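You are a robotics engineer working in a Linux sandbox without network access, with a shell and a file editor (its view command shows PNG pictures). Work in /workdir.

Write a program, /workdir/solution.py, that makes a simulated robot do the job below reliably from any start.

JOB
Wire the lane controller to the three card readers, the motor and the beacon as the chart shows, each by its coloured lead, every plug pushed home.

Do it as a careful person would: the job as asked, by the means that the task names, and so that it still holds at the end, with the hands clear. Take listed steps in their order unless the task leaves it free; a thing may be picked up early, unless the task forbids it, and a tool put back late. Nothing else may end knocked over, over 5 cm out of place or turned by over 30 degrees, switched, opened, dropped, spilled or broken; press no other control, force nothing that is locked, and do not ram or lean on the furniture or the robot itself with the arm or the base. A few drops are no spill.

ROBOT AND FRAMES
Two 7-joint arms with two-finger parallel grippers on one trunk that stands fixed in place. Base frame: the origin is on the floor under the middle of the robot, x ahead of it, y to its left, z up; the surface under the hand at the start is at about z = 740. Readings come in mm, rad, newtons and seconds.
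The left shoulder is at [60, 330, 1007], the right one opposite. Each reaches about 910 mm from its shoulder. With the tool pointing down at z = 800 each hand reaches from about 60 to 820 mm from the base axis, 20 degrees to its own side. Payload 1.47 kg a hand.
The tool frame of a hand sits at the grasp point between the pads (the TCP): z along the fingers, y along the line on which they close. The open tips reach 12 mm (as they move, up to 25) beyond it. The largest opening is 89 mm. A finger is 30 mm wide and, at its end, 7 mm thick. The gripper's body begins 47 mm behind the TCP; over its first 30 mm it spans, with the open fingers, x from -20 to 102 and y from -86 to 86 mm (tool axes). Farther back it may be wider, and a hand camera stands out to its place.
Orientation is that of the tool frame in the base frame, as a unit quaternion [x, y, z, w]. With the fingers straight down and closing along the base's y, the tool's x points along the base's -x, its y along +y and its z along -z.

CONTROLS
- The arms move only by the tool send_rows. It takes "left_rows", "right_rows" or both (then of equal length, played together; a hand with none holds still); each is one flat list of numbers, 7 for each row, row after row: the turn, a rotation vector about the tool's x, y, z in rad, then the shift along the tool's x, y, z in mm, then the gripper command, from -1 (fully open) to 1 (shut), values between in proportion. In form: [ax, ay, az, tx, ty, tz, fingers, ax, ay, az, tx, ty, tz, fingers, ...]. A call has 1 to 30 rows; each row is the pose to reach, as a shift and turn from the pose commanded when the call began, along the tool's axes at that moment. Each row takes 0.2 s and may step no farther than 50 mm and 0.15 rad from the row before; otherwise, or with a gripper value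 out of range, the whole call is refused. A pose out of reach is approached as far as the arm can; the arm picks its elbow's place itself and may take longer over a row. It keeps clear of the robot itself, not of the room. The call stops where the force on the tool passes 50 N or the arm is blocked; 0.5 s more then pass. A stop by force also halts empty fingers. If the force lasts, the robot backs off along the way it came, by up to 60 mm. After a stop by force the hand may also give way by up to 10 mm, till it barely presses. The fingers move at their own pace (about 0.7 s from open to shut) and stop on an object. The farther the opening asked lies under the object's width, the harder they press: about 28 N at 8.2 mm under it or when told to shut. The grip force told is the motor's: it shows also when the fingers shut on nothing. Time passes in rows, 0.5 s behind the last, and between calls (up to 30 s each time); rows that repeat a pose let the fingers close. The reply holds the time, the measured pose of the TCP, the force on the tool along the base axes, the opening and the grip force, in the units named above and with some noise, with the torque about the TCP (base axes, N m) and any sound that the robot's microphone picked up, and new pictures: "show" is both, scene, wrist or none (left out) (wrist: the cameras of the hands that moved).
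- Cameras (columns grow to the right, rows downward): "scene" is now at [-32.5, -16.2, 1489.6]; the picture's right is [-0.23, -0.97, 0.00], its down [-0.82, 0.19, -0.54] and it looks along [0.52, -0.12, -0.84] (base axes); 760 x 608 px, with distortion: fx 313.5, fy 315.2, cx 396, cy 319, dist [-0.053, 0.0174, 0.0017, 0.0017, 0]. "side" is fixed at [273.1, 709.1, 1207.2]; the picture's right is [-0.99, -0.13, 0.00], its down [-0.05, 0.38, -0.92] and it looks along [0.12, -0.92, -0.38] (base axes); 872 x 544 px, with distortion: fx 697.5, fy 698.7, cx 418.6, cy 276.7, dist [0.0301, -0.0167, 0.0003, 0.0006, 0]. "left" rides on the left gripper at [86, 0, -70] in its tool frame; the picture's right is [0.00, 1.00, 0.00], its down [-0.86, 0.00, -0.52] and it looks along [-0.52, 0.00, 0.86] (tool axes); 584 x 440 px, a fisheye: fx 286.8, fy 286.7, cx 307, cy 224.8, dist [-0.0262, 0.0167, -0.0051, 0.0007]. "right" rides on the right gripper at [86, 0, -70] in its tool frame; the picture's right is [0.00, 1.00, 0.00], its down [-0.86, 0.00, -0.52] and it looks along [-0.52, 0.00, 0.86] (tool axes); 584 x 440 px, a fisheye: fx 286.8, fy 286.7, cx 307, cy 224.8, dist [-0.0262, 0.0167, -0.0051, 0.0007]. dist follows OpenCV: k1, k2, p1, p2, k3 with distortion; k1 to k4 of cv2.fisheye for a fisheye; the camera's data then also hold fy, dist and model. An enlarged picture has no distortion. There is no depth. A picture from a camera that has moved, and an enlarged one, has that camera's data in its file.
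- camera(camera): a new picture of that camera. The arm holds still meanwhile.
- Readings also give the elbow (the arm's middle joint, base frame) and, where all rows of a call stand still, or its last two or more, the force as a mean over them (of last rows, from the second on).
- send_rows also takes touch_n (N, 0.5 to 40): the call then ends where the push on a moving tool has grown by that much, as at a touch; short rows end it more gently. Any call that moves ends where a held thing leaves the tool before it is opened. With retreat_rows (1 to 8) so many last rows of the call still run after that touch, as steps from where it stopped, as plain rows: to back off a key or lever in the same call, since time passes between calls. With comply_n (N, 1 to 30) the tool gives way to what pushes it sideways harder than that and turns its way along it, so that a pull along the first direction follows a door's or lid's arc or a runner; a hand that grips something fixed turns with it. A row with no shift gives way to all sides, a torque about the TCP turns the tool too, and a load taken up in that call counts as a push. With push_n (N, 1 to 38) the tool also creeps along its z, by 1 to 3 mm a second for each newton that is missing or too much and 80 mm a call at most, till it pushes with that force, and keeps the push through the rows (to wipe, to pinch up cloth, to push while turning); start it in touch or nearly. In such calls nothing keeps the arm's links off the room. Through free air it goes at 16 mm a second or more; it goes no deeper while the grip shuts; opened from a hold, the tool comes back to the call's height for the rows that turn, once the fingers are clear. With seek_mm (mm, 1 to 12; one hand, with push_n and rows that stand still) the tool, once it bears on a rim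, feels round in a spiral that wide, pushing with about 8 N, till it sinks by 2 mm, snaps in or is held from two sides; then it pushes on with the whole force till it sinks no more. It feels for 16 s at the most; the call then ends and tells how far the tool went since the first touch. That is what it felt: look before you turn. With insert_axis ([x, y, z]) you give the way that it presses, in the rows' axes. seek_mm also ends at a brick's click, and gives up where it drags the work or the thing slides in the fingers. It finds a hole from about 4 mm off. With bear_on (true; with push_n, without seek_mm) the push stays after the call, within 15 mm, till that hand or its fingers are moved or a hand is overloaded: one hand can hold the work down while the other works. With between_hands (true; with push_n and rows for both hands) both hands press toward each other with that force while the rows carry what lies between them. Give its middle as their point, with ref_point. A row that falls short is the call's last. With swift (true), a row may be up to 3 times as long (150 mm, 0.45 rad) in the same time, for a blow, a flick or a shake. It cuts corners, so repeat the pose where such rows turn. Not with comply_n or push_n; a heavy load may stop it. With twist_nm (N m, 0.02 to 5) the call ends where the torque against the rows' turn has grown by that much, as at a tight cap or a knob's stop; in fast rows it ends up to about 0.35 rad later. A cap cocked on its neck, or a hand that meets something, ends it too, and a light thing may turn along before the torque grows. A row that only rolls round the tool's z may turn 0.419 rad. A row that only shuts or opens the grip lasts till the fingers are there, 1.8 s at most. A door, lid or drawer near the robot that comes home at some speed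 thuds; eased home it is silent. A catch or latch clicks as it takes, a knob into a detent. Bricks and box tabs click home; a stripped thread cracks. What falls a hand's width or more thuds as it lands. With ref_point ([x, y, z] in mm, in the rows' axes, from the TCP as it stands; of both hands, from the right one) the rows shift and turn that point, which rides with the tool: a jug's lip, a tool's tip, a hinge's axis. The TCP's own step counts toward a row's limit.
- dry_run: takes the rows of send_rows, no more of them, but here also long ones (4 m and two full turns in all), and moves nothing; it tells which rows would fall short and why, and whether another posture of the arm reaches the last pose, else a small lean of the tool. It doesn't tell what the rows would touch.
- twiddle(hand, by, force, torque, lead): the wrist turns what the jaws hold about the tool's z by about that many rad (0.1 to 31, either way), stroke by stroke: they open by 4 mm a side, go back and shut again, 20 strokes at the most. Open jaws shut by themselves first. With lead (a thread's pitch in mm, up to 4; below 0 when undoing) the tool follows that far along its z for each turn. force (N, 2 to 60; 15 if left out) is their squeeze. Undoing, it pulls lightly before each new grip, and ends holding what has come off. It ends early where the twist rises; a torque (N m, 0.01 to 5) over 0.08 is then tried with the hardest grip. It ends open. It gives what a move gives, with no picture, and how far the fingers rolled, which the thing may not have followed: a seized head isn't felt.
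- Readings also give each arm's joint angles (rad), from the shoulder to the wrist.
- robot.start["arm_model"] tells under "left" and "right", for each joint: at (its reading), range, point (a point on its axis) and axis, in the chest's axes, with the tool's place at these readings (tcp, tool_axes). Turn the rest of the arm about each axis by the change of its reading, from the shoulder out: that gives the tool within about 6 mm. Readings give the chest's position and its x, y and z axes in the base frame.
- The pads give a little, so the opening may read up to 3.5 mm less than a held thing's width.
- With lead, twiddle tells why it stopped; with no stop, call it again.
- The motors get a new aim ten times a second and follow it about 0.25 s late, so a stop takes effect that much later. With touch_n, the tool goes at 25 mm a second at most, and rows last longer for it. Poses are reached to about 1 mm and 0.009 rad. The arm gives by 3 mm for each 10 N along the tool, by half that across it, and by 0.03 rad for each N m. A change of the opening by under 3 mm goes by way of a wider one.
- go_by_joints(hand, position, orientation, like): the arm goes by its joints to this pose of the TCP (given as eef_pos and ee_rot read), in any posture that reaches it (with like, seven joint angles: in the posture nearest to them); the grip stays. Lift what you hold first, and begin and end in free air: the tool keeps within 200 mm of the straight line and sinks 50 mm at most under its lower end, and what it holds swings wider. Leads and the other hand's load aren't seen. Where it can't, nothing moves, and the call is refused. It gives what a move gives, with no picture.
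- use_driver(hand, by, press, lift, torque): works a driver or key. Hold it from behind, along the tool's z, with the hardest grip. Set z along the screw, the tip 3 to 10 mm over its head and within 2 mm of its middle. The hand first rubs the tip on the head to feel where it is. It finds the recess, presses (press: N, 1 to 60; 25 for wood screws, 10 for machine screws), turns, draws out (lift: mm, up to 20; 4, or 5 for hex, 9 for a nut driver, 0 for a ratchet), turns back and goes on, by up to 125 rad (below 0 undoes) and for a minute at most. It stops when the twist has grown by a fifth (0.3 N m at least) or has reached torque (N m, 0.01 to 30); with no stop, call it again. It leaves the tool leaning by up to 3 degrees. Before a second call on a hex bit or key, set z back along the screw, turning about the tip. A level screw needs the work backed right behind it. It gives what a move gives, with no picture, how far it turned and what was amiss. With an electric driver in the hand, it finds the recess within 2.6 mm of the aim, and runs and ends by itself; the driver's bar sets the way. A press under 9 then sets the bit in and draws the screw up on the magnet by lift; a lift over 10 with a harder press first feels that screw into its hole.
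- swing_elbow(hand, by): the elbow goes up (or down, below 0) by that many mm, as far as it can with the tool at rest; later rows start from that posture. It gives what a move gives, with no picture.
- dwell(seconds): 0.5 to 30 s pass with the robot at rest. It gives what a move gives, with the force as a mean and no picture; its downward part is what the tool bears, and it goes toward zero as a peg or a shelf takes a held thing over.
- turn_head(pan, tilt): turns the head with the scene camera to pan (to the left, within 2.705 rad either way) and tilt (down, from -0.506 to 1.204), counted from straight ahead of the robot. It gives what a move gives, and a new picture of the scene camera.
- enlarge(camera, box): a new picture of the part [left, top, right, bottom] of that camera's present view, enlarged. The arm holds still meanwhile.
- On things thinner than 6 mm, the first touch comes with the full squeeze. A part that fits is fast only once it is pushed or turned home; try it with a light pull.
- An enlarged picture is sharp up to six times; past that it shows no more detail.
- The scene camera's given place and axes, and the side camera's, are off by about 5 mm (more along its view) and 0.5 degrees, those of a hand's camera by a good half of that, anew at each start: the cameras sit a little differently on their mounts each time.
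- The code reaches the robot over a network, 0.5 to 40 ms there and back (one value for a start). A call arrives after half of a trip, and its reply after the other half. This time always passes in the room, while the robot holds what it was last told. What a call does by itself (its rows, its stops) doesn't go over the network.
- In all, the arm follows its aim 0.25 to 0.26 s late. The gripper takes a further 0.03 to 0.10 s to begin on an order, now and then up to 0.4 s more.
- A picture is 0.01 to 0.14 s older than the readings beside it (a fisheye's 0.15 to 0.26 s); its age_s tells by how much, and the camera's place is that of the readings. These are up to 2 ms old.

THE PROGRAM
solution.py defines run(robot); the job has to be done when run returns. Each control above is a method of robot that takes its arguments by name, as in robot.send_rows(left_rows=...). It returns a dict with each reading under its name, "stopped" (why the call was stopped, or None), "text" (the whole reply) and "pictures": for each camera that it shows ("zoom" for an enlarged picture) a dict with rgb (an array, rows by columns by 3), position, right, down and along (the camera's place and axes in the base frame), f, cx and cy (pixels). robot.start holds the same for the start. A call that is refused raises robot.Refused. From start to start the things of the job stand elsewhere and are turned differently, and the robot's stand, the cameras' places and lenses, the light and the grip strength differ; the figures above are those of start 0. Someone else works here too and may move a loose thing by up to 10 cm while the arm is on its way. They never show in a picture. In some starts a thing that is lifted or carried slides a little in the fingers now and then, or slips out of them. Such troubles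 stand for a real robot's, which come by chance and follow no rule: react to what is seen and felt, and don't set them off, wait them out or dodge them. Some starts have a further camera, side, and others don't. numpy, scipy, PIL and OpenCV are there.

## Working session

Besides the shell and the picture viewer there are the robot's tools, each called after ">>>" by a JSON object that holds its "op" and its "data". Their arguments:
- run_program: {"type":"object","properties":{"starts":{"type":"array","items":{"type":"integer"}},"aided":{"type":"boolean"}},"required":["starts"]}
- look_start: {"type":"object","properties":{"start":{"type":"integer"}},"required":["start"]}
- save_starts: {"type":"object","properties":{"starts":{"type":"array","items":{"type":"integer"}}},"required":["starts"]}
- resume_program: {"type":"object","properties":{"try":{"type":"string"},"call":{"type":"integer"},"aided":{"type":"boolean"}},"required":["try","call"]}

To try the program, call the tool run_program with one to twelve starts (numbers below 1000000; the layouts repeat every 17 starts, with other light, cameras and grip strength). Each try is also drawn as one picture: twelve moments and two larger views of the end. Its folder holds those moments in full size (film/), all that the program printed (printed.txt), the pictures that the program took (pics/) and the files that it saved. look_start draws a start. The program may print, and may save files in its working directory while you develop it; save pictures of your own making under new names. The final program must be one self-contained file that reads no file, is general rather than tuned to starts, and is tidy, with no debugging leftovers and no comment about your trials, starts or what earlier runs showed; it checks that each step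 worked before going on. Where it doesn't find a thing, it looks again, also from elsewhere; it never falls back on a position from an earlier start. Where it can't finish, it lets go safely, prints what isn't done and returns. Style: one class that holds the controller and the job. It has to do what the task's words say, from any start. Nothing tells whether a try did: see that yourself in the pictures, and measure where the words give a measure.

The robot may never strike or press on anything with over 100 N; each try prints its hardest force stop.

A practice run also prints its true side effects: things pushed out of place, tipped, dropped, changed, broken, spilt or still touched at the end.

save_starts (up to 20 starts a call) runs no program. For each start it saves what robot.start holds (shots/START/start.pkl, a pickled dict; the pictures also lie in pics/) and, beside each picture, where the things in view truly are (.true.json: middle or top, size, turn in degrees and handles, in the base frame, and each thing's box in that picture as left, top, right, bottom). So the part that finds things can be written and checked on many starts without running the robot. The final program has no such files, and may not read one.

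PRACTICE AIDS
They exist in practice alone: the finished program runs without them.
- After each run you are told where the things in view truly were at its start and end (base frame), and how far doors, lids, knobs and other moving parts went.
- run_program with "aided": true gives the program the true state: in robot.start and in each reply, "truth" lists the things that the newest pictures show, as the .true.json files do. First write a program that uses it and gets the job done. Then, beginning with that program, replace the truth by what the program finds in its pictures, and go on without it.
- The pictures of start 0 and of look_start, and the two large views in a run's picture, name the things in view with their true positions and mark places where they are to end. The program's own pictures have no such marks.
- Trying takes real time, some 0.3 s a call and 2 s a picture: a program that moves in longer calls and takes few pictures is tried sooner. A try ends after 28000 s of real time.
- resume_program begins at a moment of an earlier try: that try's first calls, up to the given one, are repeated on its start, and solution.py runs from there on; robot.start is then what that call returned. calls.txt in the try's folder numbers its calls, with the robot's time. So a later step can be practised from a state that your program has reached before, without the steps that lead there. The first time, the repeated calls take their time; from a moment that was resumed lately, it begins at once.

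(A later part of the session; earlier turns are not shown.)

View /workdir/v/t.png

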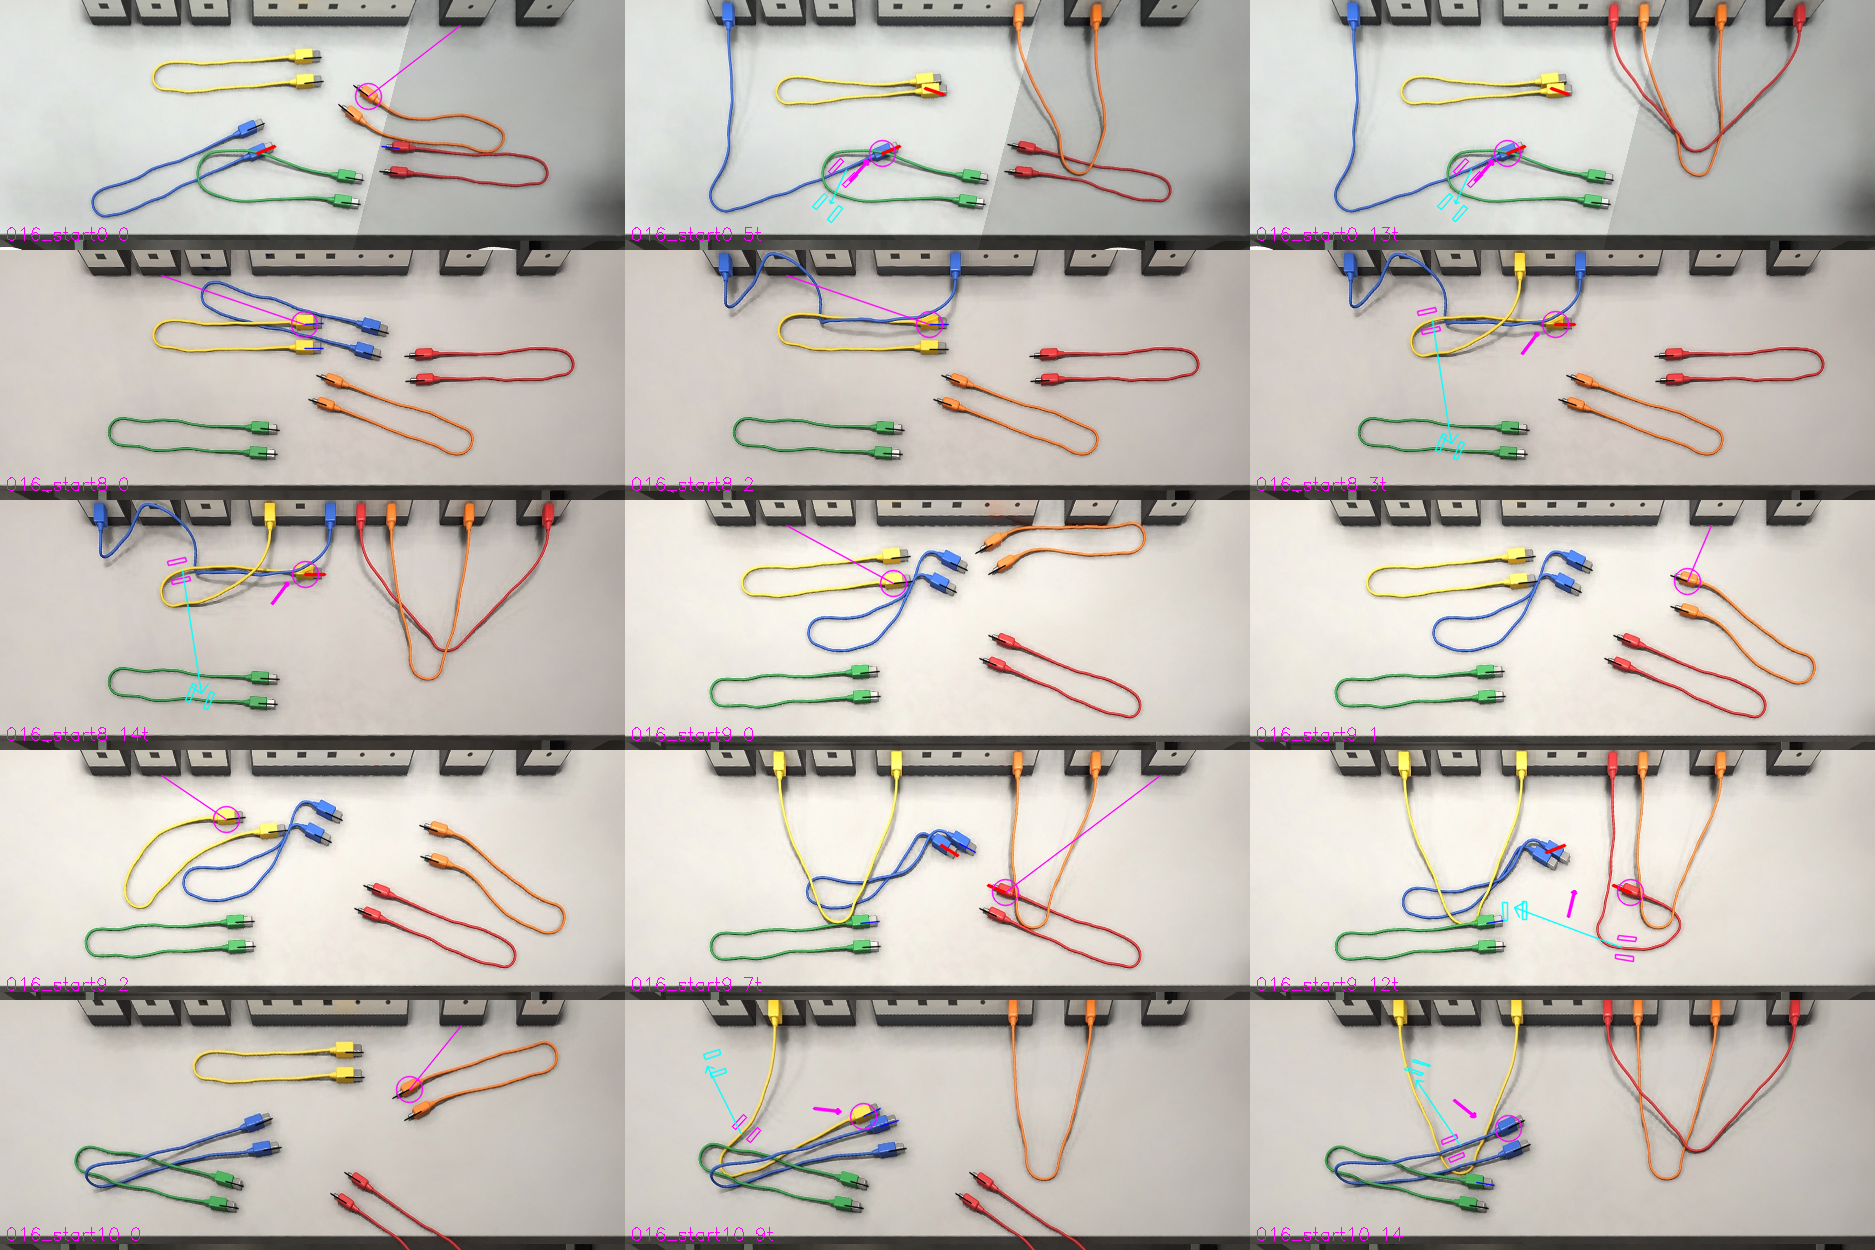

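```bash
cd /workdir && wc -l src/*.py && cat src/a_head.py src/b_motion.py
```

```text
  212 src/a_head.py
  142 src/b_motion.py
  176 src/c_look.py
   48 src/d_chart.py
  131 src/e_plugs.py
  184 src/f_hands.py
  226 src/g_job.py
   75 src/z_debug.py
   60 src/z_exp.py
    4 src/z_final.py
   44 src/z_test1.py
 1302 total
"""Wires the lane controller to the readers, the motor and the beacon as the chart shows.

Lengths are in mm and angles in rad. A hand pose is [x, y, z, yaw, lean, roll]: at zero angles the
fingers point down and close along y; lean tips them toward the heading yaw, and roll turns the
hand about that heading. A plug pose is [x, y, z, yaw, pitch, roll] of the middle of its body.
"""
from contextlib import suppress
from functools import cache
from itertools import combinations, islice, permutations, product
from types import SimpleNamespace as Record

import cv2
import numpy as np
from scipy.optimize import least_squares, linear_sum_assignment
from scipy.spatial.distance import cdist
from scipy.spatial.transform import Rotation

HANDS = ("left", "right")
SIDE = {"left": 1, "right": -1}
UP = np.array([0.0, 0.0, 1.0])
TABLE = 740.0
TRANSIT = TABLE + 165
FULL_OPENING = 88.7
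WORK_OPENING = 24.0
FINGER_LENGTH = 24.5
FINGER_HALF_WIDTH = 15.0

SOCKET_COUNT = 10
SOCKET_HEIGHT = 40.0
HOLES = {"flat": (13.4, 9.4), "round": (6.8, 6.8)}
PLUGS = {"flat": Record(body=(14.0, 8.0, 7.0), rounding=2.0, pin=(13.0, 6.0, 4.0)),
         "round": Record(body=(14.0, 7.0, 7.0), rounding=4.2, pin=(10.0, 2.7, 2.7))}
LYING = np.array([8, 8, 0, 0.3, 0, 0])
PROPPED = np.array([8, 8, 4, 0.3, 0.15, 0])
HELD = np.array([8, 8, 0, 0.3, 0.15, 0])
RELIEF_LENGTH = 10.0
LEAD_REACH = 440
TRACE_STEP = 6
MOST_STEPS = 45
HUES = {"red": 358, "orange": 22, "yellow": 50, "green": 138, "blue": 222}


class Trouble(Exception):
    """A step didn't work out."""


def unit(vector):
    return vector / np.linalg.norm(vector, axis=-1, keepdims=True)


def wrap(angle):
    return (angle + np.pi) % (2 * np.pi) - np.pi


def heading(yaw):
    return np.stack([np.cos(yaw), np.sin(yaw), np.zeros_like(yaw)], axis=-1)


def shifted(pose, way):
    return np.concatenate([pose[:3] + way, pose[3:]])


def raised(pose, rise):
    return shifted(pose, rise * UP)


def apart(one, other):
    return np.linalg.norm(one[:3] - other[:3])


def gaps(points, others):
    """The level distance from each of some points to the nearest of some others."""
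    points = np.asarray(points)
    nearest = cdist(points[..., :2].reshape(-1, 2), np.asarray(others)[:, :2]).min(axis=1, initial=1000)
    return nearest.reshape(points.shape[:-1])


def footprint(place, yaw, alongs, acrosses):
    """A level table of points round a place: the points, and how far each is along and across a heading."""
    along, across = np.meshgrid(alongs, acrosses)
    return place + along[..., None] * heading(yaw) + across[..., None] * heading(yaw + np.pi / 2), along, across


def tool_axes(pose):
    """The tool's axes, as columns, at a hand pose."""
    yaw, lean, roll = pose[3:]
    return Rotation.from_euler("ZXY", [yaw, roll + np.pi, lean]).as_matrix()


@cache
def gripper_outline():
    """Points on the outside of a gripper and its camera, in the tool's axes."""
    half = WORK_OPENING / 2
    profile = np.array([[15, half + 7, 24.5], [15, half + 8, 17], [15, half + 14, 15], [15, half + 17, -15],
                        [10, half + 51, -42], [28, 52, -47], [40, 42, -150]])
    side = np.vstack([np.linspace(one, other, 6) for one, other in zip(profile, profile[1:])])
    camera = list(product((72, 90, 108), (-15, 15), (-66,)))
    return np.vstack([side * [x, y, 1] for x, y in product((-1, 1), repeat=2)] + [camera])


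def plug_axes(pose):
    """A plug's axes, as columns: toward its pin, to its left and up."""
    return Rotation.from_euler("ZYX", pose[3:]).as_matrix()


@cache
def plug_parts(kind):
    """The corners of a plug's body, strain relief and pin, in its own axes."""
    shape = PLUGS[kind]
    signs = np.array(list(product((-1, 1), repeat=3)))
    bulges = unit(np.array(list(product((0, 1), repeat=3))[1:]))
    body = np.vstack([signs * (shape.body - shape.rounding * (1 - bulge)) for bulge in bulges])
    ring = np.array([[0, np.cos(angle), np.sin(angle)] for angle in np.arange(8) * np.pi / 4])
    relief = np.vstack([ring * 4.0 - [shape.body[0], 0, 0], ring * 2.6 - [shape.body[0] + RELIEF_LENGTH, 0, 0]])
    pin = np.array(list(product((shape.body[0], shape.body[0] + shape.pin[0]), (-1, 1), (-1, 1)))) * [1, *shape.pin[1:]]
    return body, relief, pin


def inside(corners, pixels, blur):
    """How far each pixel is inside the convex outline of some corners, from 0 to 1."""
    outline = corners[cv2.convexHull(corners.astype(np.float32), returnPoints=False)[:, 0]]
    normals = unit((np.roll(outline, -1, axis=0) - outline)[:, ::-1] * [1, -1] + 1e-12)
    beyond = (pixels @ normals.T - (outline * normals).sum(axis=1)).max(axis=1)
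    return 0.5 - 0.5 * np.tanh(beyond / blur)


def project(view, points):
    """Where points of the base frame lie in an enlarged picture."""
    local = (points - view.place) @ view.axes
    return view.centre + view.f * local[..., :2] / np.maximum(local[..., 2:], 1e-3)


def drop(view, points, height):
    """Moves points along their lines of sight to a height."""
    rays = points - view.place
    return view.place + rays * (height - view.place[2]) / rays[..., 2:]


def sheet(middle, right, down, width, height, grain):
    """A plane grid round a point; its frame takes [column, row, 1] to the base frame."""
    corner = middle - right * width / 2 - down * height / 2
    return Record(frame=np.column_stack([right * grain, down * grain, corner]), grain=grain,
                  size=(int(width / grain), int(height / grain)))


def on_sheet(grid, cells):
    """The points of the base frame at some columns and rows of a grid."""
    return cells @ grid.frame[:, :2].T + grid.frame[:, 2]


def flatten(view, image, grid):
    """An image of that view as it falls on a plane grid."""
    lens = np.array([[view.f, 0, view.centre[0]], [0, view.f, view.centre[1]], [0, 0, 1]])
    warp = lens @ view.axes.T @ (grid.frame - np.outer(view.place, [0, 0, 1]))
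    return cv2.warpPerspective(image, warp, grid.size, flags=cv2.WARP_INVERSE_MAP | cv2.INTER_LINEAR)


def blobs(mask, least=5, most=np.inf):
    """Yields the columns and rows of each connected part of a mask, unless it meets the border."""
    count, labels, stats, _ = cv2.connectedComponentsWithStats(mask.astype(np.uint8))
    for label in range(1, count):
        left, top, width, height, area = stats[label]
        if least < area < most and 0 < left < mask.shape[1] - width and 0 < top < mask.shape[0] - height:
            rows, columns = np.nonzero(labels[top:top + height, left:left + width] == label)
            yield np.column_stack([columns + left, rows + top])


def colours(rgb):
    """For each lead's colour, how surely each pixel shows it, from 0 to 1.

    A sheen pales a colour, so a pale patch near a strong one counts in full. Glare turns orange to
    yellow as well, so pale yellow in the midst of orange counts as orange.
    """
    some = rgb[::4, ::4].reshape(-1, 3)
    ground = np.median(some[some.sum(axis=1) >= np.median(some.sum(axis=1))], axis=0)
    hue, saturation, value = cv2.split(cv2.cvtColor((rgb / ground).astype(np.float32), cv2.COLOR_RGB2HSV))
    glare = rgb.max(axis=2) > 248
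    strength = (np.clip((saturation - np.where(glare, 0.12, 0.22)) / 0.2, 0, 1)
                * np.clip((saturation * value - 0.06) / 0.08, 0, 1)).astype(np.float32)
    offsets = np.abs((np.arange(361) - np.reshape(list(HUES.values()), (-1, 1)) + 180) % 360 - 180)
    nearest = np.where(offsets.min(axis=0) < 35, offsets.argmin(axis=0), -1)[hue.astype(int)]
    pale = (cv2.erode(saturation, np.ones((7, 7))) > 0.14) & (value > 0.7)
    shares = {}
    for index, colour in enumerate(HUES):
        near = cv2.blur(strength * (nearest == index) * (saturation > 0.45), (81, 81)) > 0.02
        shares[colour] = np.maximum(strength, pale & near) * (nearest == index)
    amid_orange = cv2.blur((shares["orange"] - shares["yellow"]) * saturation ** 4, (41, 41)) > 0
    paled = shares["yellow"] * (glare & amid_orange & (saturation < 0.5))
    return {**shares, "orange": shares["orange"] + paled, "yellow": shares["yellow"] - paled}


def lettering(grey):
    """The light lettering that stands free in a picture, in a standard size."""
    grey = cv2.normalize(grey, None, 0, 255, cv2.NORM_MINMAX, cv2.CV_8U)
    level, _ = cv2.threshold(grey, 0, 255, cv2.THRESH_OTSU)
    letters = list(blobs(grey > level, 25))
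    if not letters:
        return np.zeros((24, 120), np.float32)
    tallest = max(np.ptp(letter[:, 1]) for letter in letters)
    left, top, width, height = cv2.boundingRect(
        np.vstack([letter for letter in letters if np.ptp(letter[:, 1]) > 0.6 * tallest]).astype(np.int32))
    word = cv2.resize(grey[top:top + height, left:left + width].astype(np.float32), (120, 24))
    return cv2.GaussianBlur(word, (0, 0), 1.5)


def alike(word, other):
    """How like two letterings are, up to 1; their ends, where a number stands, count for half."""
    if not (word.any() and other.any()):
        return 0.0
    return np.mean([cv2.matchTemplate(word[:, first:], other[:, first:], cv2.TM_CCOEFF_NORMED) for first in (0, 98)])


class Wirer:
    """Controls the robot and does the job."""

    def __init__(self, robot):
        self.robot = robot
        self.reading = robot.start
        self.opening = dict.fromkeys(HANDS, FULL_OPENING)
        self.lenses = dict(robot.start["pictures"])
        self.mounts = {camera: np.zeros(6) for camera in ("scene", *HANDS)}
        self.shoulders = {hand: np.add(robot.start["chest position"], robot.start["arm_model"][hand]["point"][0])
                          for hand in HANDS}
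        self.eyes = {}
        for hand in HANDS:
            place, axes = self.tool(hand)
            lens = self.lenses[hand]
            self.eyes[hand] = ((lens["position"] - place) @ axes, axes.T @ self.axes_of(lens))
        self.parked = set()
        self.row_yaw, self.row_middle = 0.0, None
        self.sockets = []
        self.wiring = {}
        self.overview = []
        self.held = None
        self.setbacks = []
        self.standing = []

    # ---- Moving

    def call(self, control, **arguments):
        """Uses a control of the robot and keeps its readings."""
        reply = getattr(self.robot, control)(**arguments)
        self.reading = {**self.reading, **reply}
        return reply

    def tool(self, hand):
        """The measured place and axes of a tool."""
        return (np.array(self.reading[f"{hand}_eef_pos"], float),
                Rotation.from_quat(self.reading[f"{hand}_ee_rot"]).as_matrix())

    def bearing(self, hand, place):
        """The heading from a shoulder to a place; the wrist turns half a turn either way from it."""
        way = place[:2] - self.shoulders[hand][:2]
        return np.arctan2(way[1], way[0])

    def unwound(self, hand, pose):
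        """The same pose with its yaw within the wrist's range."""
        pose = np.array(pose, float)
        bearing = self.bearing(hand, pose)
        pose[3] = bearing + wrap(pose[3] - bearing)
        return pose

    def pose(self, hand):
        """The measured pose of a hand."""
        place, axes = self.tool(hand)
        yaw, roll, lean = Rotation.from_matrix(axes * [1, -1, -1]).as_euler("ZXY")
        return self.unwound(hand, [*place, yaw, -lean, roll])

    def reaches(self, hand, pose):
        """Whether a pose is well within the reach of an arm and the range of its wrist."""
        along = tool_axes(pose)[:, 2]
        way = pose[:3] - 247 * along - self.shoulders[hand]
        stretch = np.hypot(way @ along, np.linalg.norm(np.cross(way, along)) - 76)
        return 170 < stretch < 632 and abs(wrap(pose[3] - self.bearing(hand, pose))) < 2.85

    def rows(self, hand, poses):
        """The rows that lead from the measured pose through some poses."""
        place, axes = self.tool(hand)
        fingers = 1 - 2 * self.opening[hand] / FULL_OPENING
        rows = [[*Rotation.from_matrix(axes.T @ tool_axes(pose)).as_rotvec(), *((pose[:3] - place) @ axes), fingers]
                for pose in poses]
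        return {f"{hand}_rows": np.ravel(rows).tolist()}

    def move(self, hand, *goals, step=35.0, turn=0.12, rest=2, **options):
        """Moves a hand along straight lines through some poses. False if it was stopped or fell short."""
        self.parked.discard(hand)
        path = [self.pose(hand)]
        for goal in goals:
            change = self.unwound(hand, goal) - path[-1]
            count = int(max(np.linalg.norm(change[:3]) / step, np.abs(change[3:]).sum() / turn)) + 1
            path.extend(path[-1] + np.outer(np.arange(1, count + 1) / count, change))
        path = path[1:] + path[-1:] * rest
        for part in np.array_split(path, -(-len(path) // 28)):
            stopped = self.call("send_rows", **self.rows(hand, part), **options)["stopped"]
            miss = self.pose(hand) - part[-1]
            if stopped or np.linalg.norm(miss[:3]) > 8 or np.abs(wrap(miss[3:])).max() > 0.05:
                return False
        return True

    def reach(self, hand, *goals, **options):
        """Moves a hand through some poses and makes sure that it got there."""
        if not self.move(hand, *goals, **options):
            raise Trouble(f"the {hand} hand {'was stopped' if self.reading['stopped'] else 'fell short'}")

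    def ease(self, hand, *goals):
        """Takes a hand gently and exactly through some poses nearby, unless something is in the way."""
        if self.move(hand, *goals[:-1], raised(goals[-1], 1), step=4, touch_n=5) or self.pose(hand)[2] < goals[-1][2] + 2:
            self.move(hand, goals[-1])
        if apart(self.pose(hand), goals[-1]) > 2.5 or np.linalg.norm(self.reading[f"{hand}_force"]) > 7:
            raise Trouble(f"the {hand} hand met something")

    def set_fingers(self, hand, opening):
        """Opens or shuts a hand and gives the opening that it then has."""
        self.opening[hand] = opening
        self.move(hand, self.pose(hand), rest=3)
        return self.reading[f"{hand}_width"]

    def swing(self, hand, pose):
        """Takes a hand by its joints to a pose in free air, with the elbow up, where it keeps off the walls."""
        self.parked.discard(hand)
        bearing = self.bearing(hand, pose)
        self.call("go_by_joints", hand=hand, position=pose[:3].tolist(),
                  orientation=Rotation.from_matrix(tool_axes(pose)).as_quat().tolist(),
                  like=[-SIDE[hand] * bearing, 0.2, 0, 1.6, 0, 1.3, SIDE[hand] * wrap(pose[3] - bearing)])

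    def travel(self, hand, pose):
        """Lifts an empty hand and takes it to a pose high over the table, in stages if it can't in one."""
        here = self.pose(hand)
        if here[2] < TRANSIT - 15:
            self.move(hand, raised(here, 30), self.over(hand, here), rest=0)
        for stages in (1, 2, 4):
            with suppress(self.robot.Refused):
                for stage in np.linspace(self.pose(hand), self.unwound(hand, pose), stages + 1)[1:]:
                    self.swing(hand, stage)
                return
        self.move(hand, pose)

    def over(self, hand, pose):
        """Where a hand travels to and from a pose: higher, and a little toward its shoulder."""
        return shifted(pose, max(TRANSIT - pose[2], 0) * UP - 30 * heading(self.bearing(hand, pose)))

    def park(self, hand):
        """Takes an empty hand up and to its own side, out of the scene camera's view."""
        if hand not in self.parked:
            self.travel(hand, np.array([300, SIDE[hand] * 460, TABLE + 280, 0, 0, 0]))
            self.parked.add(hand)

    def approach(self, hand, pose):
        """Brings an empty hand to a pose above the table, with the other one out of its way."""
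        self.park(HANDS[1 - HANDS.index(hand)])
        here = self.pose(hand)
        if apart(here, pose) > 140 or np.abs(wrap(here[3:] - pose[3:])).max() > 0.3:
            self.travel(hand, self.over(hand, pose))
        self.reach(hand, pose, rest=3)
```

```bash
cd /workdir && cat src/c_look.py src/d_chart.py
```

```text
    # ---- Looking

    @staticmethod
    def axes_of(picture):
        return Rotation.from_matrix(np.transpose([picture[name] for name in ("right", "down", "along")])).as_matrix()

    def view_of(self, camera, picture, mount=None):
        """An enlarged picture with its camera's data, corrected for the way that camera is mounted."""
        mount = self.mounts[camera] if mount is None else mount
        axes = self.axes_of(picture)
        return Record(camera=camera, picture=picture, rgb=picture["rgb"], shares={}, f=picture["f"],
                      centre=np.array([picture["cx"], picture["cy"]]) - 0.5,
                      place=picture["position"] + axes @ mount[:3],
                      axes=axes @ Rotation.from_rotvec(mount[3:]).as_matrix())

    def look(self, camera, points):
        """Takes an enlarged picture that just holds some points."""
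        lens = self.lenses[camera]
        if camera in HANDS:
            place, axes = self.tool(camera)
            place, axes = place + axes @ self.eyes[camera][0], axes @ self.eyes[camera][1]
        else:
            place, axes = lens["position"], self.axes_of(lens)
        local = (np.reshape(points, (-1, 3)) - place) @ axes
        off_axis = np.arccos(unit(local)[:, 2:])
        radius = off_axis if lens.get("model") == "fisheye" else np.tan(off_axis)
        radius = radius * (1 + lens.get("dist", [0])[0] * radius ** 2)
        pixels = [lens["cx"], lens["cy"]] + lens["f"] * radius * unit(local[:, :2] + 1e-9)
        size = np.array(lens["rgb"].shape[1::-1])
        low = np.clip(pixels.min(axis=0), 0, size - 40)
        high = np.clip(pixels.max(axis=0), low + 40, size)
        reply = self.call("enlarge", camera=camera, box=[int(edge) for edge in (*low, *high)])
        return self.view_of(camera, reply["pictures"]["zoom"])

    def turn_head(self, target):
        way = target - self.lenses["scene"]["position"]
        reply = self.call("turn_head", pan=float(np.arctan2(way[1], way[0])),
                          tilt=float(np.arctan2(-way[2], np.hypot(way[0], way[1]))))
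        self.lenses["scene"] = reply["pictures"]["scene"]

    @property
    def row_axes(self):
        """The ways into the sockets, along their row to the left, and up, as rows."""
        return np.array([heading(self.row_yaw), heading(self.row_yaw + np.pi / 2), UP])

    def around(self, point, depths, sides, heights):
        """The corners of a block, given in the axes of the socket row from a point."""
        return point + np.array(list(product(depths, sides, heights))) @ self.row_axes

    def depth(self, points):
        """How far points lie beyond the sockets' faces; below zero in front of them."""
        return (points - self.row_middle) @ self.row_axes[0]

    def side(self, points):
        """How far points lie to the left of the middle of the socket row."""
        return (points - self.row_middle) @ self.row_axes[1]

    # ---- Sockets

    def front(self, view, middle, width, height, grain):
        """The upright plane through a point as seen from the front: its grid and its grey values."""
        grid = sheet(middle, -self.row_axes[1], -UP, width, height, grain)
        return grid, flatten(view, view.rgb.mean(axis=2, dtype=np.float32), grid)

    def find_holes(self, view, middle, width, height):
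        """The solid dark spots of a socket's size on an even, light ground near an upright plane."""
        grid, grey = self.front(view, middle, width, height, 0.4)
        grey = cv2.GaussianBlur(grey, (0, 0), 1.0)
        ground = cv2.morphologyEx(grey.astype(np.uint8), cv2.MORPH_CLOSE, np.ones((45, 45), np.uint8))
        spots = []
        for share in (0.7, 0.62, 0.54, 0.46, 0.38):
            for blob in blobs(grey < share * ground, 70, 1700):
                extent = (np.ptp(blob, axis=0) + 1) * grid.grain
                misfit, kind = min((np.abs(np.log(extent / size)).max(), kind) for kind, size in HOLES.items())
                low, high = np.maximum(blob.min(axis=0) - 9, 0), blob.max(axis=0) + 10
                patch = grey[low[1]:high[1], low[0]:high[0]]
                rim = np.concatenate([patch[0], patch[-1], patch[:, 0], patch[:, -1]])
                dark = np.percentile(grey[blob[:, 1], blob[:, 0]], 30)
                if (misfit < 0.35 and dark < min(0.65 * np.median(rim), 0.8 * np.percentile(rim, 10))
                        and len(blob) > 0.95 * cv2.contourArea(cv2.convexHull(blob))):
                    spots.append((misfit, kind, on_sheet(grid, blob.mean(axis=0))))
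        holes = []
        for _, kind, place in sorted(spots, key=lambda spot: spot[0]):
            if all(np.linalg.norm(place - hole.place) > 6 for hole in holes):
                holes.append(Record(kind=kind, place=place, view=view, pixel=project(view, place)))
        return holes

    def line_up(self, holes):
        """Groups the holes that stand in one line into sockets, from left to right."""
        places = np.array([drop(hole.view, hole.place, TABLE + SOCKET_HEIGHT) for hole in holes])
        best = []
        for one, other in combinations(places, 2):
            if abs(one[1] - other[1]) < 100 + abs(one[0] - other[0]):
                continue
            members = np.flatnonzero(np.abs((places - one) @ np.cross(unit(other - one), UP)) < 5)
            sockets = []
            for index in sorted(members, key=lambda member: -places[member, 1]):
                if not sockets or np.linalg.norm(sockets[-1].place - places[index]) > 30:
                    sockets.append(Record(kind=holes[index].kind, place=places[index], sightings=[],
                                          pushed=False, wired=False, home=None))
                sockets[-1].sightings.append(holes[index])
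            best = max(best, sockets, key=len)
        return best

    def find_sockets(self):
        """Finds the row of sockets with the scene camera; looks closer and wider if some are missing."""
        holes = []
        for depths, sides, span in (([650], [350, -70, -490], 250),
                                    ([550, 750], [560, 280, 0, -280, -560], 170),
                                    ([400, 620, 840], [700, 420, 140, -140, -420, -700], 170)):
            for depth, side in product(depths, sides):
                middle = np.array([depth, side, TABLE + SOCKET_HEIGHT])
                if len(depths) > 1:
                    self.turn_head(middle)
                view = self.look("scene", self.around(middle, [-140, 140], [-span, span], [0]))
                holes += self.find_holes(view, middle, 2.6 * span, 440)
            self.sockets = self.line_up(holes)
            if len(self.sockets) == SOCKET_COUNT:
                self.fit_row()
                return
        raise Trouble(f"{len(self.sockets)} sockets were found instead of {SOCKET_COUNT}")

    def fit_row(self):
        places = np.array([socket.place for socket in self.sockets])
        self.row_yaw = -np.arctan(np.polyfit(places[:, 1], places[:, 0], 1)[0])
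        self.row_middle = places.mean(axis=0)

    def sight_sockets(self, hand, aim, yaw, lean, slope, distance):
        """Looks at the sockets round a point with a hand's camera, from a given direction."""
        pose = np.array([0, 0, 0, self.row_yaw + yaw, lean, 0])
        sight = heading(pose[3]) * np.sin(slope) - UP * np.cos(slope)
        pose[:3] = aim - distance * sight - tool_axes(pose) @ self.eyes[hand][0]
        if not self.reaches(hand, pose):
            return
        self.approach(hand, pose)
        view = self.look(hand, self.around(aim, [0], [-125, 125], [-30, 35]))
        for hole in self.find_holes(view, aim, 360, 80):
            for socket in self.sockets:
                miss = self.row_axes @ (hole.place - socket.place)
                if hole.kind == socket.kind and abs(miss[1]) < 20 and abs(miss[2]) < 22:
                    socket.sightings.append(hole)

    def adjust(self):
        """Fits the cameras' mounts and the sockets, in a nearly straight row, to all sightings together."""
        cameras = list(self.mounts)
        doubt = np.ravel([[5, 5, 8, 0.009, 0.009, 0.009]] + [[2.5, 2.5, 4, 0.005, 0.005, 0.005]] * 2)
        sightings = [(index, hole) for index, socket in enumerate(self.sockets) for hole in socket.sightings]
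        views = {id(hole.view): hole.view for _, hole in sightings}
        rough = np.ravel([socket.place for socket in self.sockets])

        def misses(values):
            mounts, places = dict(zip(cameras, values[:18].reshape(3, 6))), values[18:].reshape(-1, 3)
            moved = {key: self.view_of(view.camera, view.picture, mounts[view.camera]) for key, view in views.items()}
            pixels = [project(moved[id(hole.view)], places[index]) - hole.pixel for index, hole in sightings]
            kinks = np.diff(np.diff(places[:, ::2], axis=0) / np.diff(places[:, 1:2], axis=0), axis=0)
            return np.concatenate([np.ravel(pixels) / 0.4, values[:18] / doubt, np.ravel(kinks) / 0.01])

        fit = least_squares(misses, np.concatenate([np.zeros(18), rough]), loss="soft_l1", f_scale=2.0, x_scale="jac")
        self.mounts = dict(zip(cameras, fit.x[:18].reshape(3, 6)))
        for socket, place in zip(self.sockets, fit.x[18:].reshape(-1, 3)):
            socket.place = place
        self.fit_row()

    def measure_sockets(self):
        """Measures the sockets with both hands' cameras, which calibrates all three cameras as well."""
        for hand in HANDS:
            row = [socket.place for socket in self.sockets[::SIDE[hand]]]
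            outer, inner = (row[0] + row[2]) / 2, row[4]
            for aim, yaw, lean, slope, distance in ((outer, 0.3, 0.55, 0.62, 230), (outer, -0.45, 0.85, 0.85, 235),
                                                    (inner, -0.75, 0.5, 0.58, 200), (inner, -0.1, 0.85, 0.8, 230),
                                                    (inner, 0.35, 0.5, 0.55, 190)):
                with suppress(Trouble):
                    self.sight_sockets(hand, aim, SIDE[hand] * yaw, lean, slope, distance)
            self.park(hand)
        self.adjust()

    # ---- The chart

    def labels_of(self, socket):
        """The lettering on the plate above a socket, from each picture that shows the socket."""
        views = [self.view_of(hole.view.camera, hole.view.picture) for hole in socket.sightings]
        return [lettering(-self.front(view, socket.place + 19 * UP, 54, 17, 0.25)[1]) for view in views]

    def chart_ends(self, view):
        """For each colour, the lettering at the two ends of its line on the chart."""
        lines = {}
        for colour, share in colours(view.rgb).items():
            line = max(blobs(share > 0.5), key=lambda blob: np.ptp(blob[:, 0]), default=None)
            if line is None or np.ptp(line[:, 0]) < 80:
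                return {}
            across = line[:, 0]
            lines[colour] = [line[across < across.min() + 5].mean(axis=0), line[across > across.max() - 5].mean(axis=0)]
        order = sorted(lines, key=lambda colour: lines[colour][0][1])
        warp, _ = cv2.findHomography(np.reshape([lines[colour] for colour in order], (-1, 2)),
                                     np.array([[x, 30.0 + 60 * row] for row in range(len(order)) for x in (110, 350)]))
        chart = cv2.warpPerspective(view.rgb.min(axis=2), warp, (510, 60 * len(order)))
        return {colour: [lettering(row[:, :104]), lettering(row[:, 356:])]
                for colour, row in zip(order, np.split(chart, len(order)))}

    def match_chart(self, view):
        """The two sockets of each lead, by the likeness of the chart's lettering to that on their plates."""
        ends = self.chart_ends(view)
        if not ends:
            return None
        labels = [self.labels_of(socket) for socket in self.sockets]
        likeness = np.array([[max(alike(word, label) for label in seen) for seen in labels]
                             for pair in ends.values() for word in pair])
        rows, chosen = linear_sum_assignment(-likeness)
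        pairs = {colour: [self.sockets[index] for index in pair] for colour, pair in zip(ends, chosen.reshape(-1, 2))}
        if likeness[rows, chosen].mean() > 0.55 and all(one.kind == other.kind for one, other in pairs.values()):
            return pairs
        return None

    def read_chart(self):
        """Reads the chart behind the sockets; looks wider, and with the head turned to it, if that fails."""
        for shift, span in ((0, 280), (0, 380), (180, 330), (-180, 330)):
            middle = self.around(self.row_middle, [190], [shift], [170])[0]
            if span > 300:
                self.turn_head(middle)
            pairs = self.match_chart(self.look("scene", self.around(middle, [-60, 60], [-span, span], [-140, 140])))
            if pairs:
                return pairs
        raise Trouble("the chart couldn't be read")
```

```bash
cd /workdir && cat src/e_plugs.py
```

```text
    # ---- Plugs

    @staticmethod
    def outline(view, kind, pose, pixels, blur):
        """How much of the coloured part of a plug at a pose each of some pixels shows."""
        axes = plug_axes(pose)
        body, relief, pin = (inside(project(view, pose[:3] + part @ axes.T), pixels, blur) for part in plug_parts(kind))
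        pin_in_front = (view.place - pose[:3]) @ axes[:, 0] > PLUGS[kind].body[0]
        return np.maximum(body, relief) * (1 - pin * pin_in_front)

    @staticmethod
    def shares(view, colour):
        """How much each pixel of a view shows a lead's colour, another lead's, and anything at all."""
        if not view.shares:
            each = colours(view.rgb)
            leads = sum(each.values())
            view.shares = {name: cv2.merge([own, leads - own, np.ones_like(own)]) for name, own in each.items()}
        return view.shares[colour]

    def sample(self, views, colour, points):
        """How much any of some views shows a lead's colour, and that of other leads, at a table of points."""
        seen = np.max([cv2.remap(self.shares(view, colour), project(view, points).astype(np.float32), None,
                                 cv2.INTER_LINEAR) for view in views], axis=0)
        return seen[..., 0], seen[..., 1]

    def patch(self, view, colour, place, grain):
        """The pixels round a place, how much they show a lead's colour, and which no other lead hides."""
        sight = unit(place - view.place)
        across = unit(np.cross(sight, view.axes[:, 1]))
        fine = sheet(place, across, np.cross(sight, across), 60, 60, grain / 3)
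        shares = cv2.blur(flatten(view, self.shares(view, colour), fine), (3, 3))[1::3, 1::3].reshape(-1, 3)
        points = on_sheet(fine, np.indices(fine.size).T[1::3, 1::3].reshape(-1, 2))
        own, other, seen = shares.T
        return Record(view=view, pixels=project(view, points), own=own, known=(seen > 0.99) & (other < 0.15),
                      scale=view.f / ((place - view.place) @ view.axes[:, 2]))

    def fit_plug(self, views, colour, guess, doubt, grains=(1.5, 0.6)):
        """Fits a plug's outline to pictures, from a guess with a doubt for each of its six values."""
        kind, pose, free = self.wiring[colour][0].kind, np.array(guess, float), np.flatnonzero(doubt)

        def drawn(patch, blur, part=slice(None)):
            return self.outline(patch.view, kind, pose, patch.pixels[part], blur * patch.scale)

        def misses(changes, patches, grain):
            pose[free] = guess[free] + changes * doubt[free]
            return np.concatenate([changes * 0.5] + [drawn(patch, 0.8 * grain, patch.near) - patch.own[patch.near]
                                                     for patch in patches])

        changes = np.zeros(len(free))
        for grain in grains:
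            patches = [self.patch(view, colour, pose[:3], grain) for view in views]
            for patch in patches:
                patch.near = patch.known & (drawn(patch, 3 * grain) > 0.05)
            changes = least_squares(misses, changes, args=(patches, grain), ftol=1e-3, max_nfev=15).x
            pose[free] = guess[free] + changes * doubt[free]
        fits = []
        for patch in patches:
            model, near = drawn(patch, 0.8 * grain), patch.known & (drawn(patch, 3) > 0.1)
            fits.append(np.minimum(model, patch.own)[near].sum() / (np.maximum(model, patch.own)[near].sum() + 1e-6))
        return Record(colour=colour, kind=kind, pose=pose, fit=min(fits), socket=None, covered=False, flanked=False)

    def find_plugs(self, view, colour, grid):
        """The plugs of a colour that lie on a level grid in front of the sockets, the clearest first."""
        own, other, _ = (image.astype(np.uint8) for image in cv2.split(flatten(view, self.shares(view, colour), grid) + 0.6))
        disc = cv2.getStructuringElement(cv2.MORPH_ELLIPSE, (int(9 / grid.grain) | 1,) * 2)
        thickness = cv2.distanceTransform(own | cv2.morphologyEx(own, cv2.MORPH_CLOSE, disc) & other, cv2.DIST_L2, 5)
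        kind, plugs = self.wiring[colour][0].kind, []
        for _ in range(8):
            _, most, _, peak = cv2.minMaxLoc(thickness)
            if most * grid.grain < 5:
                break
            core = np.argwhere(thickness > most - 1.5 / grid.grain)[:, ::-1]
            cell = core[np.linalg.norm(core - peak, axis=1) * grid.grain < 16].mean(axis=0)
            cv2.circle(thickness, np.round(cell).astype(int), int(13 / grid.grain), 0, -1)
            place = on_sheet(grid, cell)
            if self.depth(place) > 0:
                continue
            patch = self.patch(view, colour, place, 1.5)
            worth = (patch.own - 0.5) * patch.known
            guesses = [np.array([*place, yaw, 0, 0]) for yaw in np.arange(16) * np.pi / 8]
            best = max(guesses, key=lambda pose: self.outline(view, kind, pose, patch.pixels, patch.scale) @ worth)
            rough = max((self.fit_plug([view], colour, best + [0, 0, 0, turn, 0, 0], LYING, (1.5,))
                         for turn in (0, np.pi)), key=lambda plug: plug.fit)
            plug = self.fit_plug([view], colour, rough.pose, LYING, (0.9,))
            if plug.fit > 0.6 and self.depth(plug.pose[:3]) < -6 and all(apart(plug.pose, known.pose) > 11 for known in plugs):
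                plugs.append(plug)
        return sorted(plugs, key=lambda plug: -plug.fit)

    def trace(self, plug, length):
        """Follows a lead from the tail of a plug, also under other leads; gives rows of x, y, z and heading."""
        tail = plug.pose[:3] - heading(plug.pose[3]) * (PLUGS[plug.kind].body[0] + RELIEF_LENGTH)
        courses, scores = np.array([[[*tail[:2], TABLE + 3, plug.pose[3] + np.pi]]]), np.zeros(1)
        turns = np.linspace(-0.48, 0.48, 13)
        for _ in range(length // TRACE_STEP):
            yaws = courses[:, -1, 3:] + turns
            places = courses[:, -1:, :3] + TRACE_STEP * heading(yaws)
            own, other = np.mean([self.sample(self.overview, plug.colour, places + shift * heading(yaws + np.pi / 2))
                                  for shift in (-1.5, 0, 1.5)], axis=0)
            gains = np.ravel(scores[:, None] + own + 0.6 * other - 2 * turns ** 2)
            ends, order = np.dstack([places, yaws]).reshape(-1, 4), np.argsort(-gains)
            _, distinct = np.unique(np.round(ends[order] / [2, 2, 1, 0.2]), axis=0, return_index=True)
            kept = order[np.sort(distinct)[:300]]
            courses, scores = np.hstack([courses[kept // len(turns)], ends[kept, None]]), gains[kept]
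        return courses[0, 1:]

    def far_end(self, plug):
        """A stand-in for the unseen plug at the other end of a lead, where that lead is last seen."""
        course = self.trace(plug, LEAD_REACH)
        own, _ = self.sample(self.overview, plug.colour, course[None, :, :3])
        x, y, _, yaw = course[np.flatnonzero(own > 0.5).max(initial=0)]
        return Record(colour=plug.colour, kind=plug.kind, pose=np.array([x, y, TABLE + 7, yaw, 0, 0]),
                      socket=None, covered=True, flanked=True)

    def note_leads(self, view, plug):
        """Notes whether a lead covers a plug, and whether one flanks it where the fingers would come down."""
        points, along, across = footprint(plug.pose[:3], plug.pose[3], np.arange(-21, 23), np.arange(-20, 21))
        own, other = self.sample([view], plug.colour, points)
        own = own * (self.outline(view, plug.kind, plug.pose, project(view, points).reshape(-1, 2),
                                  view.f / apart(view.place, plug.pose)).reshape(own.shape) < 0.02)
        on_top = np.abs(across) <= np.where(np.abs(along) < 14, 6, 2)
        flanks = [(side * across > 6) & (along < 12) for side in (1, -1)]
        plug.covered = (other[on_top] > 0.5).sum() > 10 or min((own[flank] > 0.5).sum() for flank in flanks) > 12
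        plug.flanked = plug.flanked or any(((own + other)[flank] > 0.5).sum() > 6 for flank in flanks)

    def pinch_crowding(self, views, colour, spot, yaw, span):
        """The area of leads where fingers would come down at a spot of a lead, other than that stretch of it."""
        points, _, _ = footprint(spot[:3], yaw, np.arange(14 - span, span + 4), np.arange(-span, span + 1))
        own, other = self.sample(views, colour, points)
        along, across = ((points - spot[:3]) @ heading(spot[3] + turn) for turn in (0, np.pi / 2))
        return int((own * (np.abs(across) > 5 + along ** 2 / 35) + other > 0.5).sum())
```

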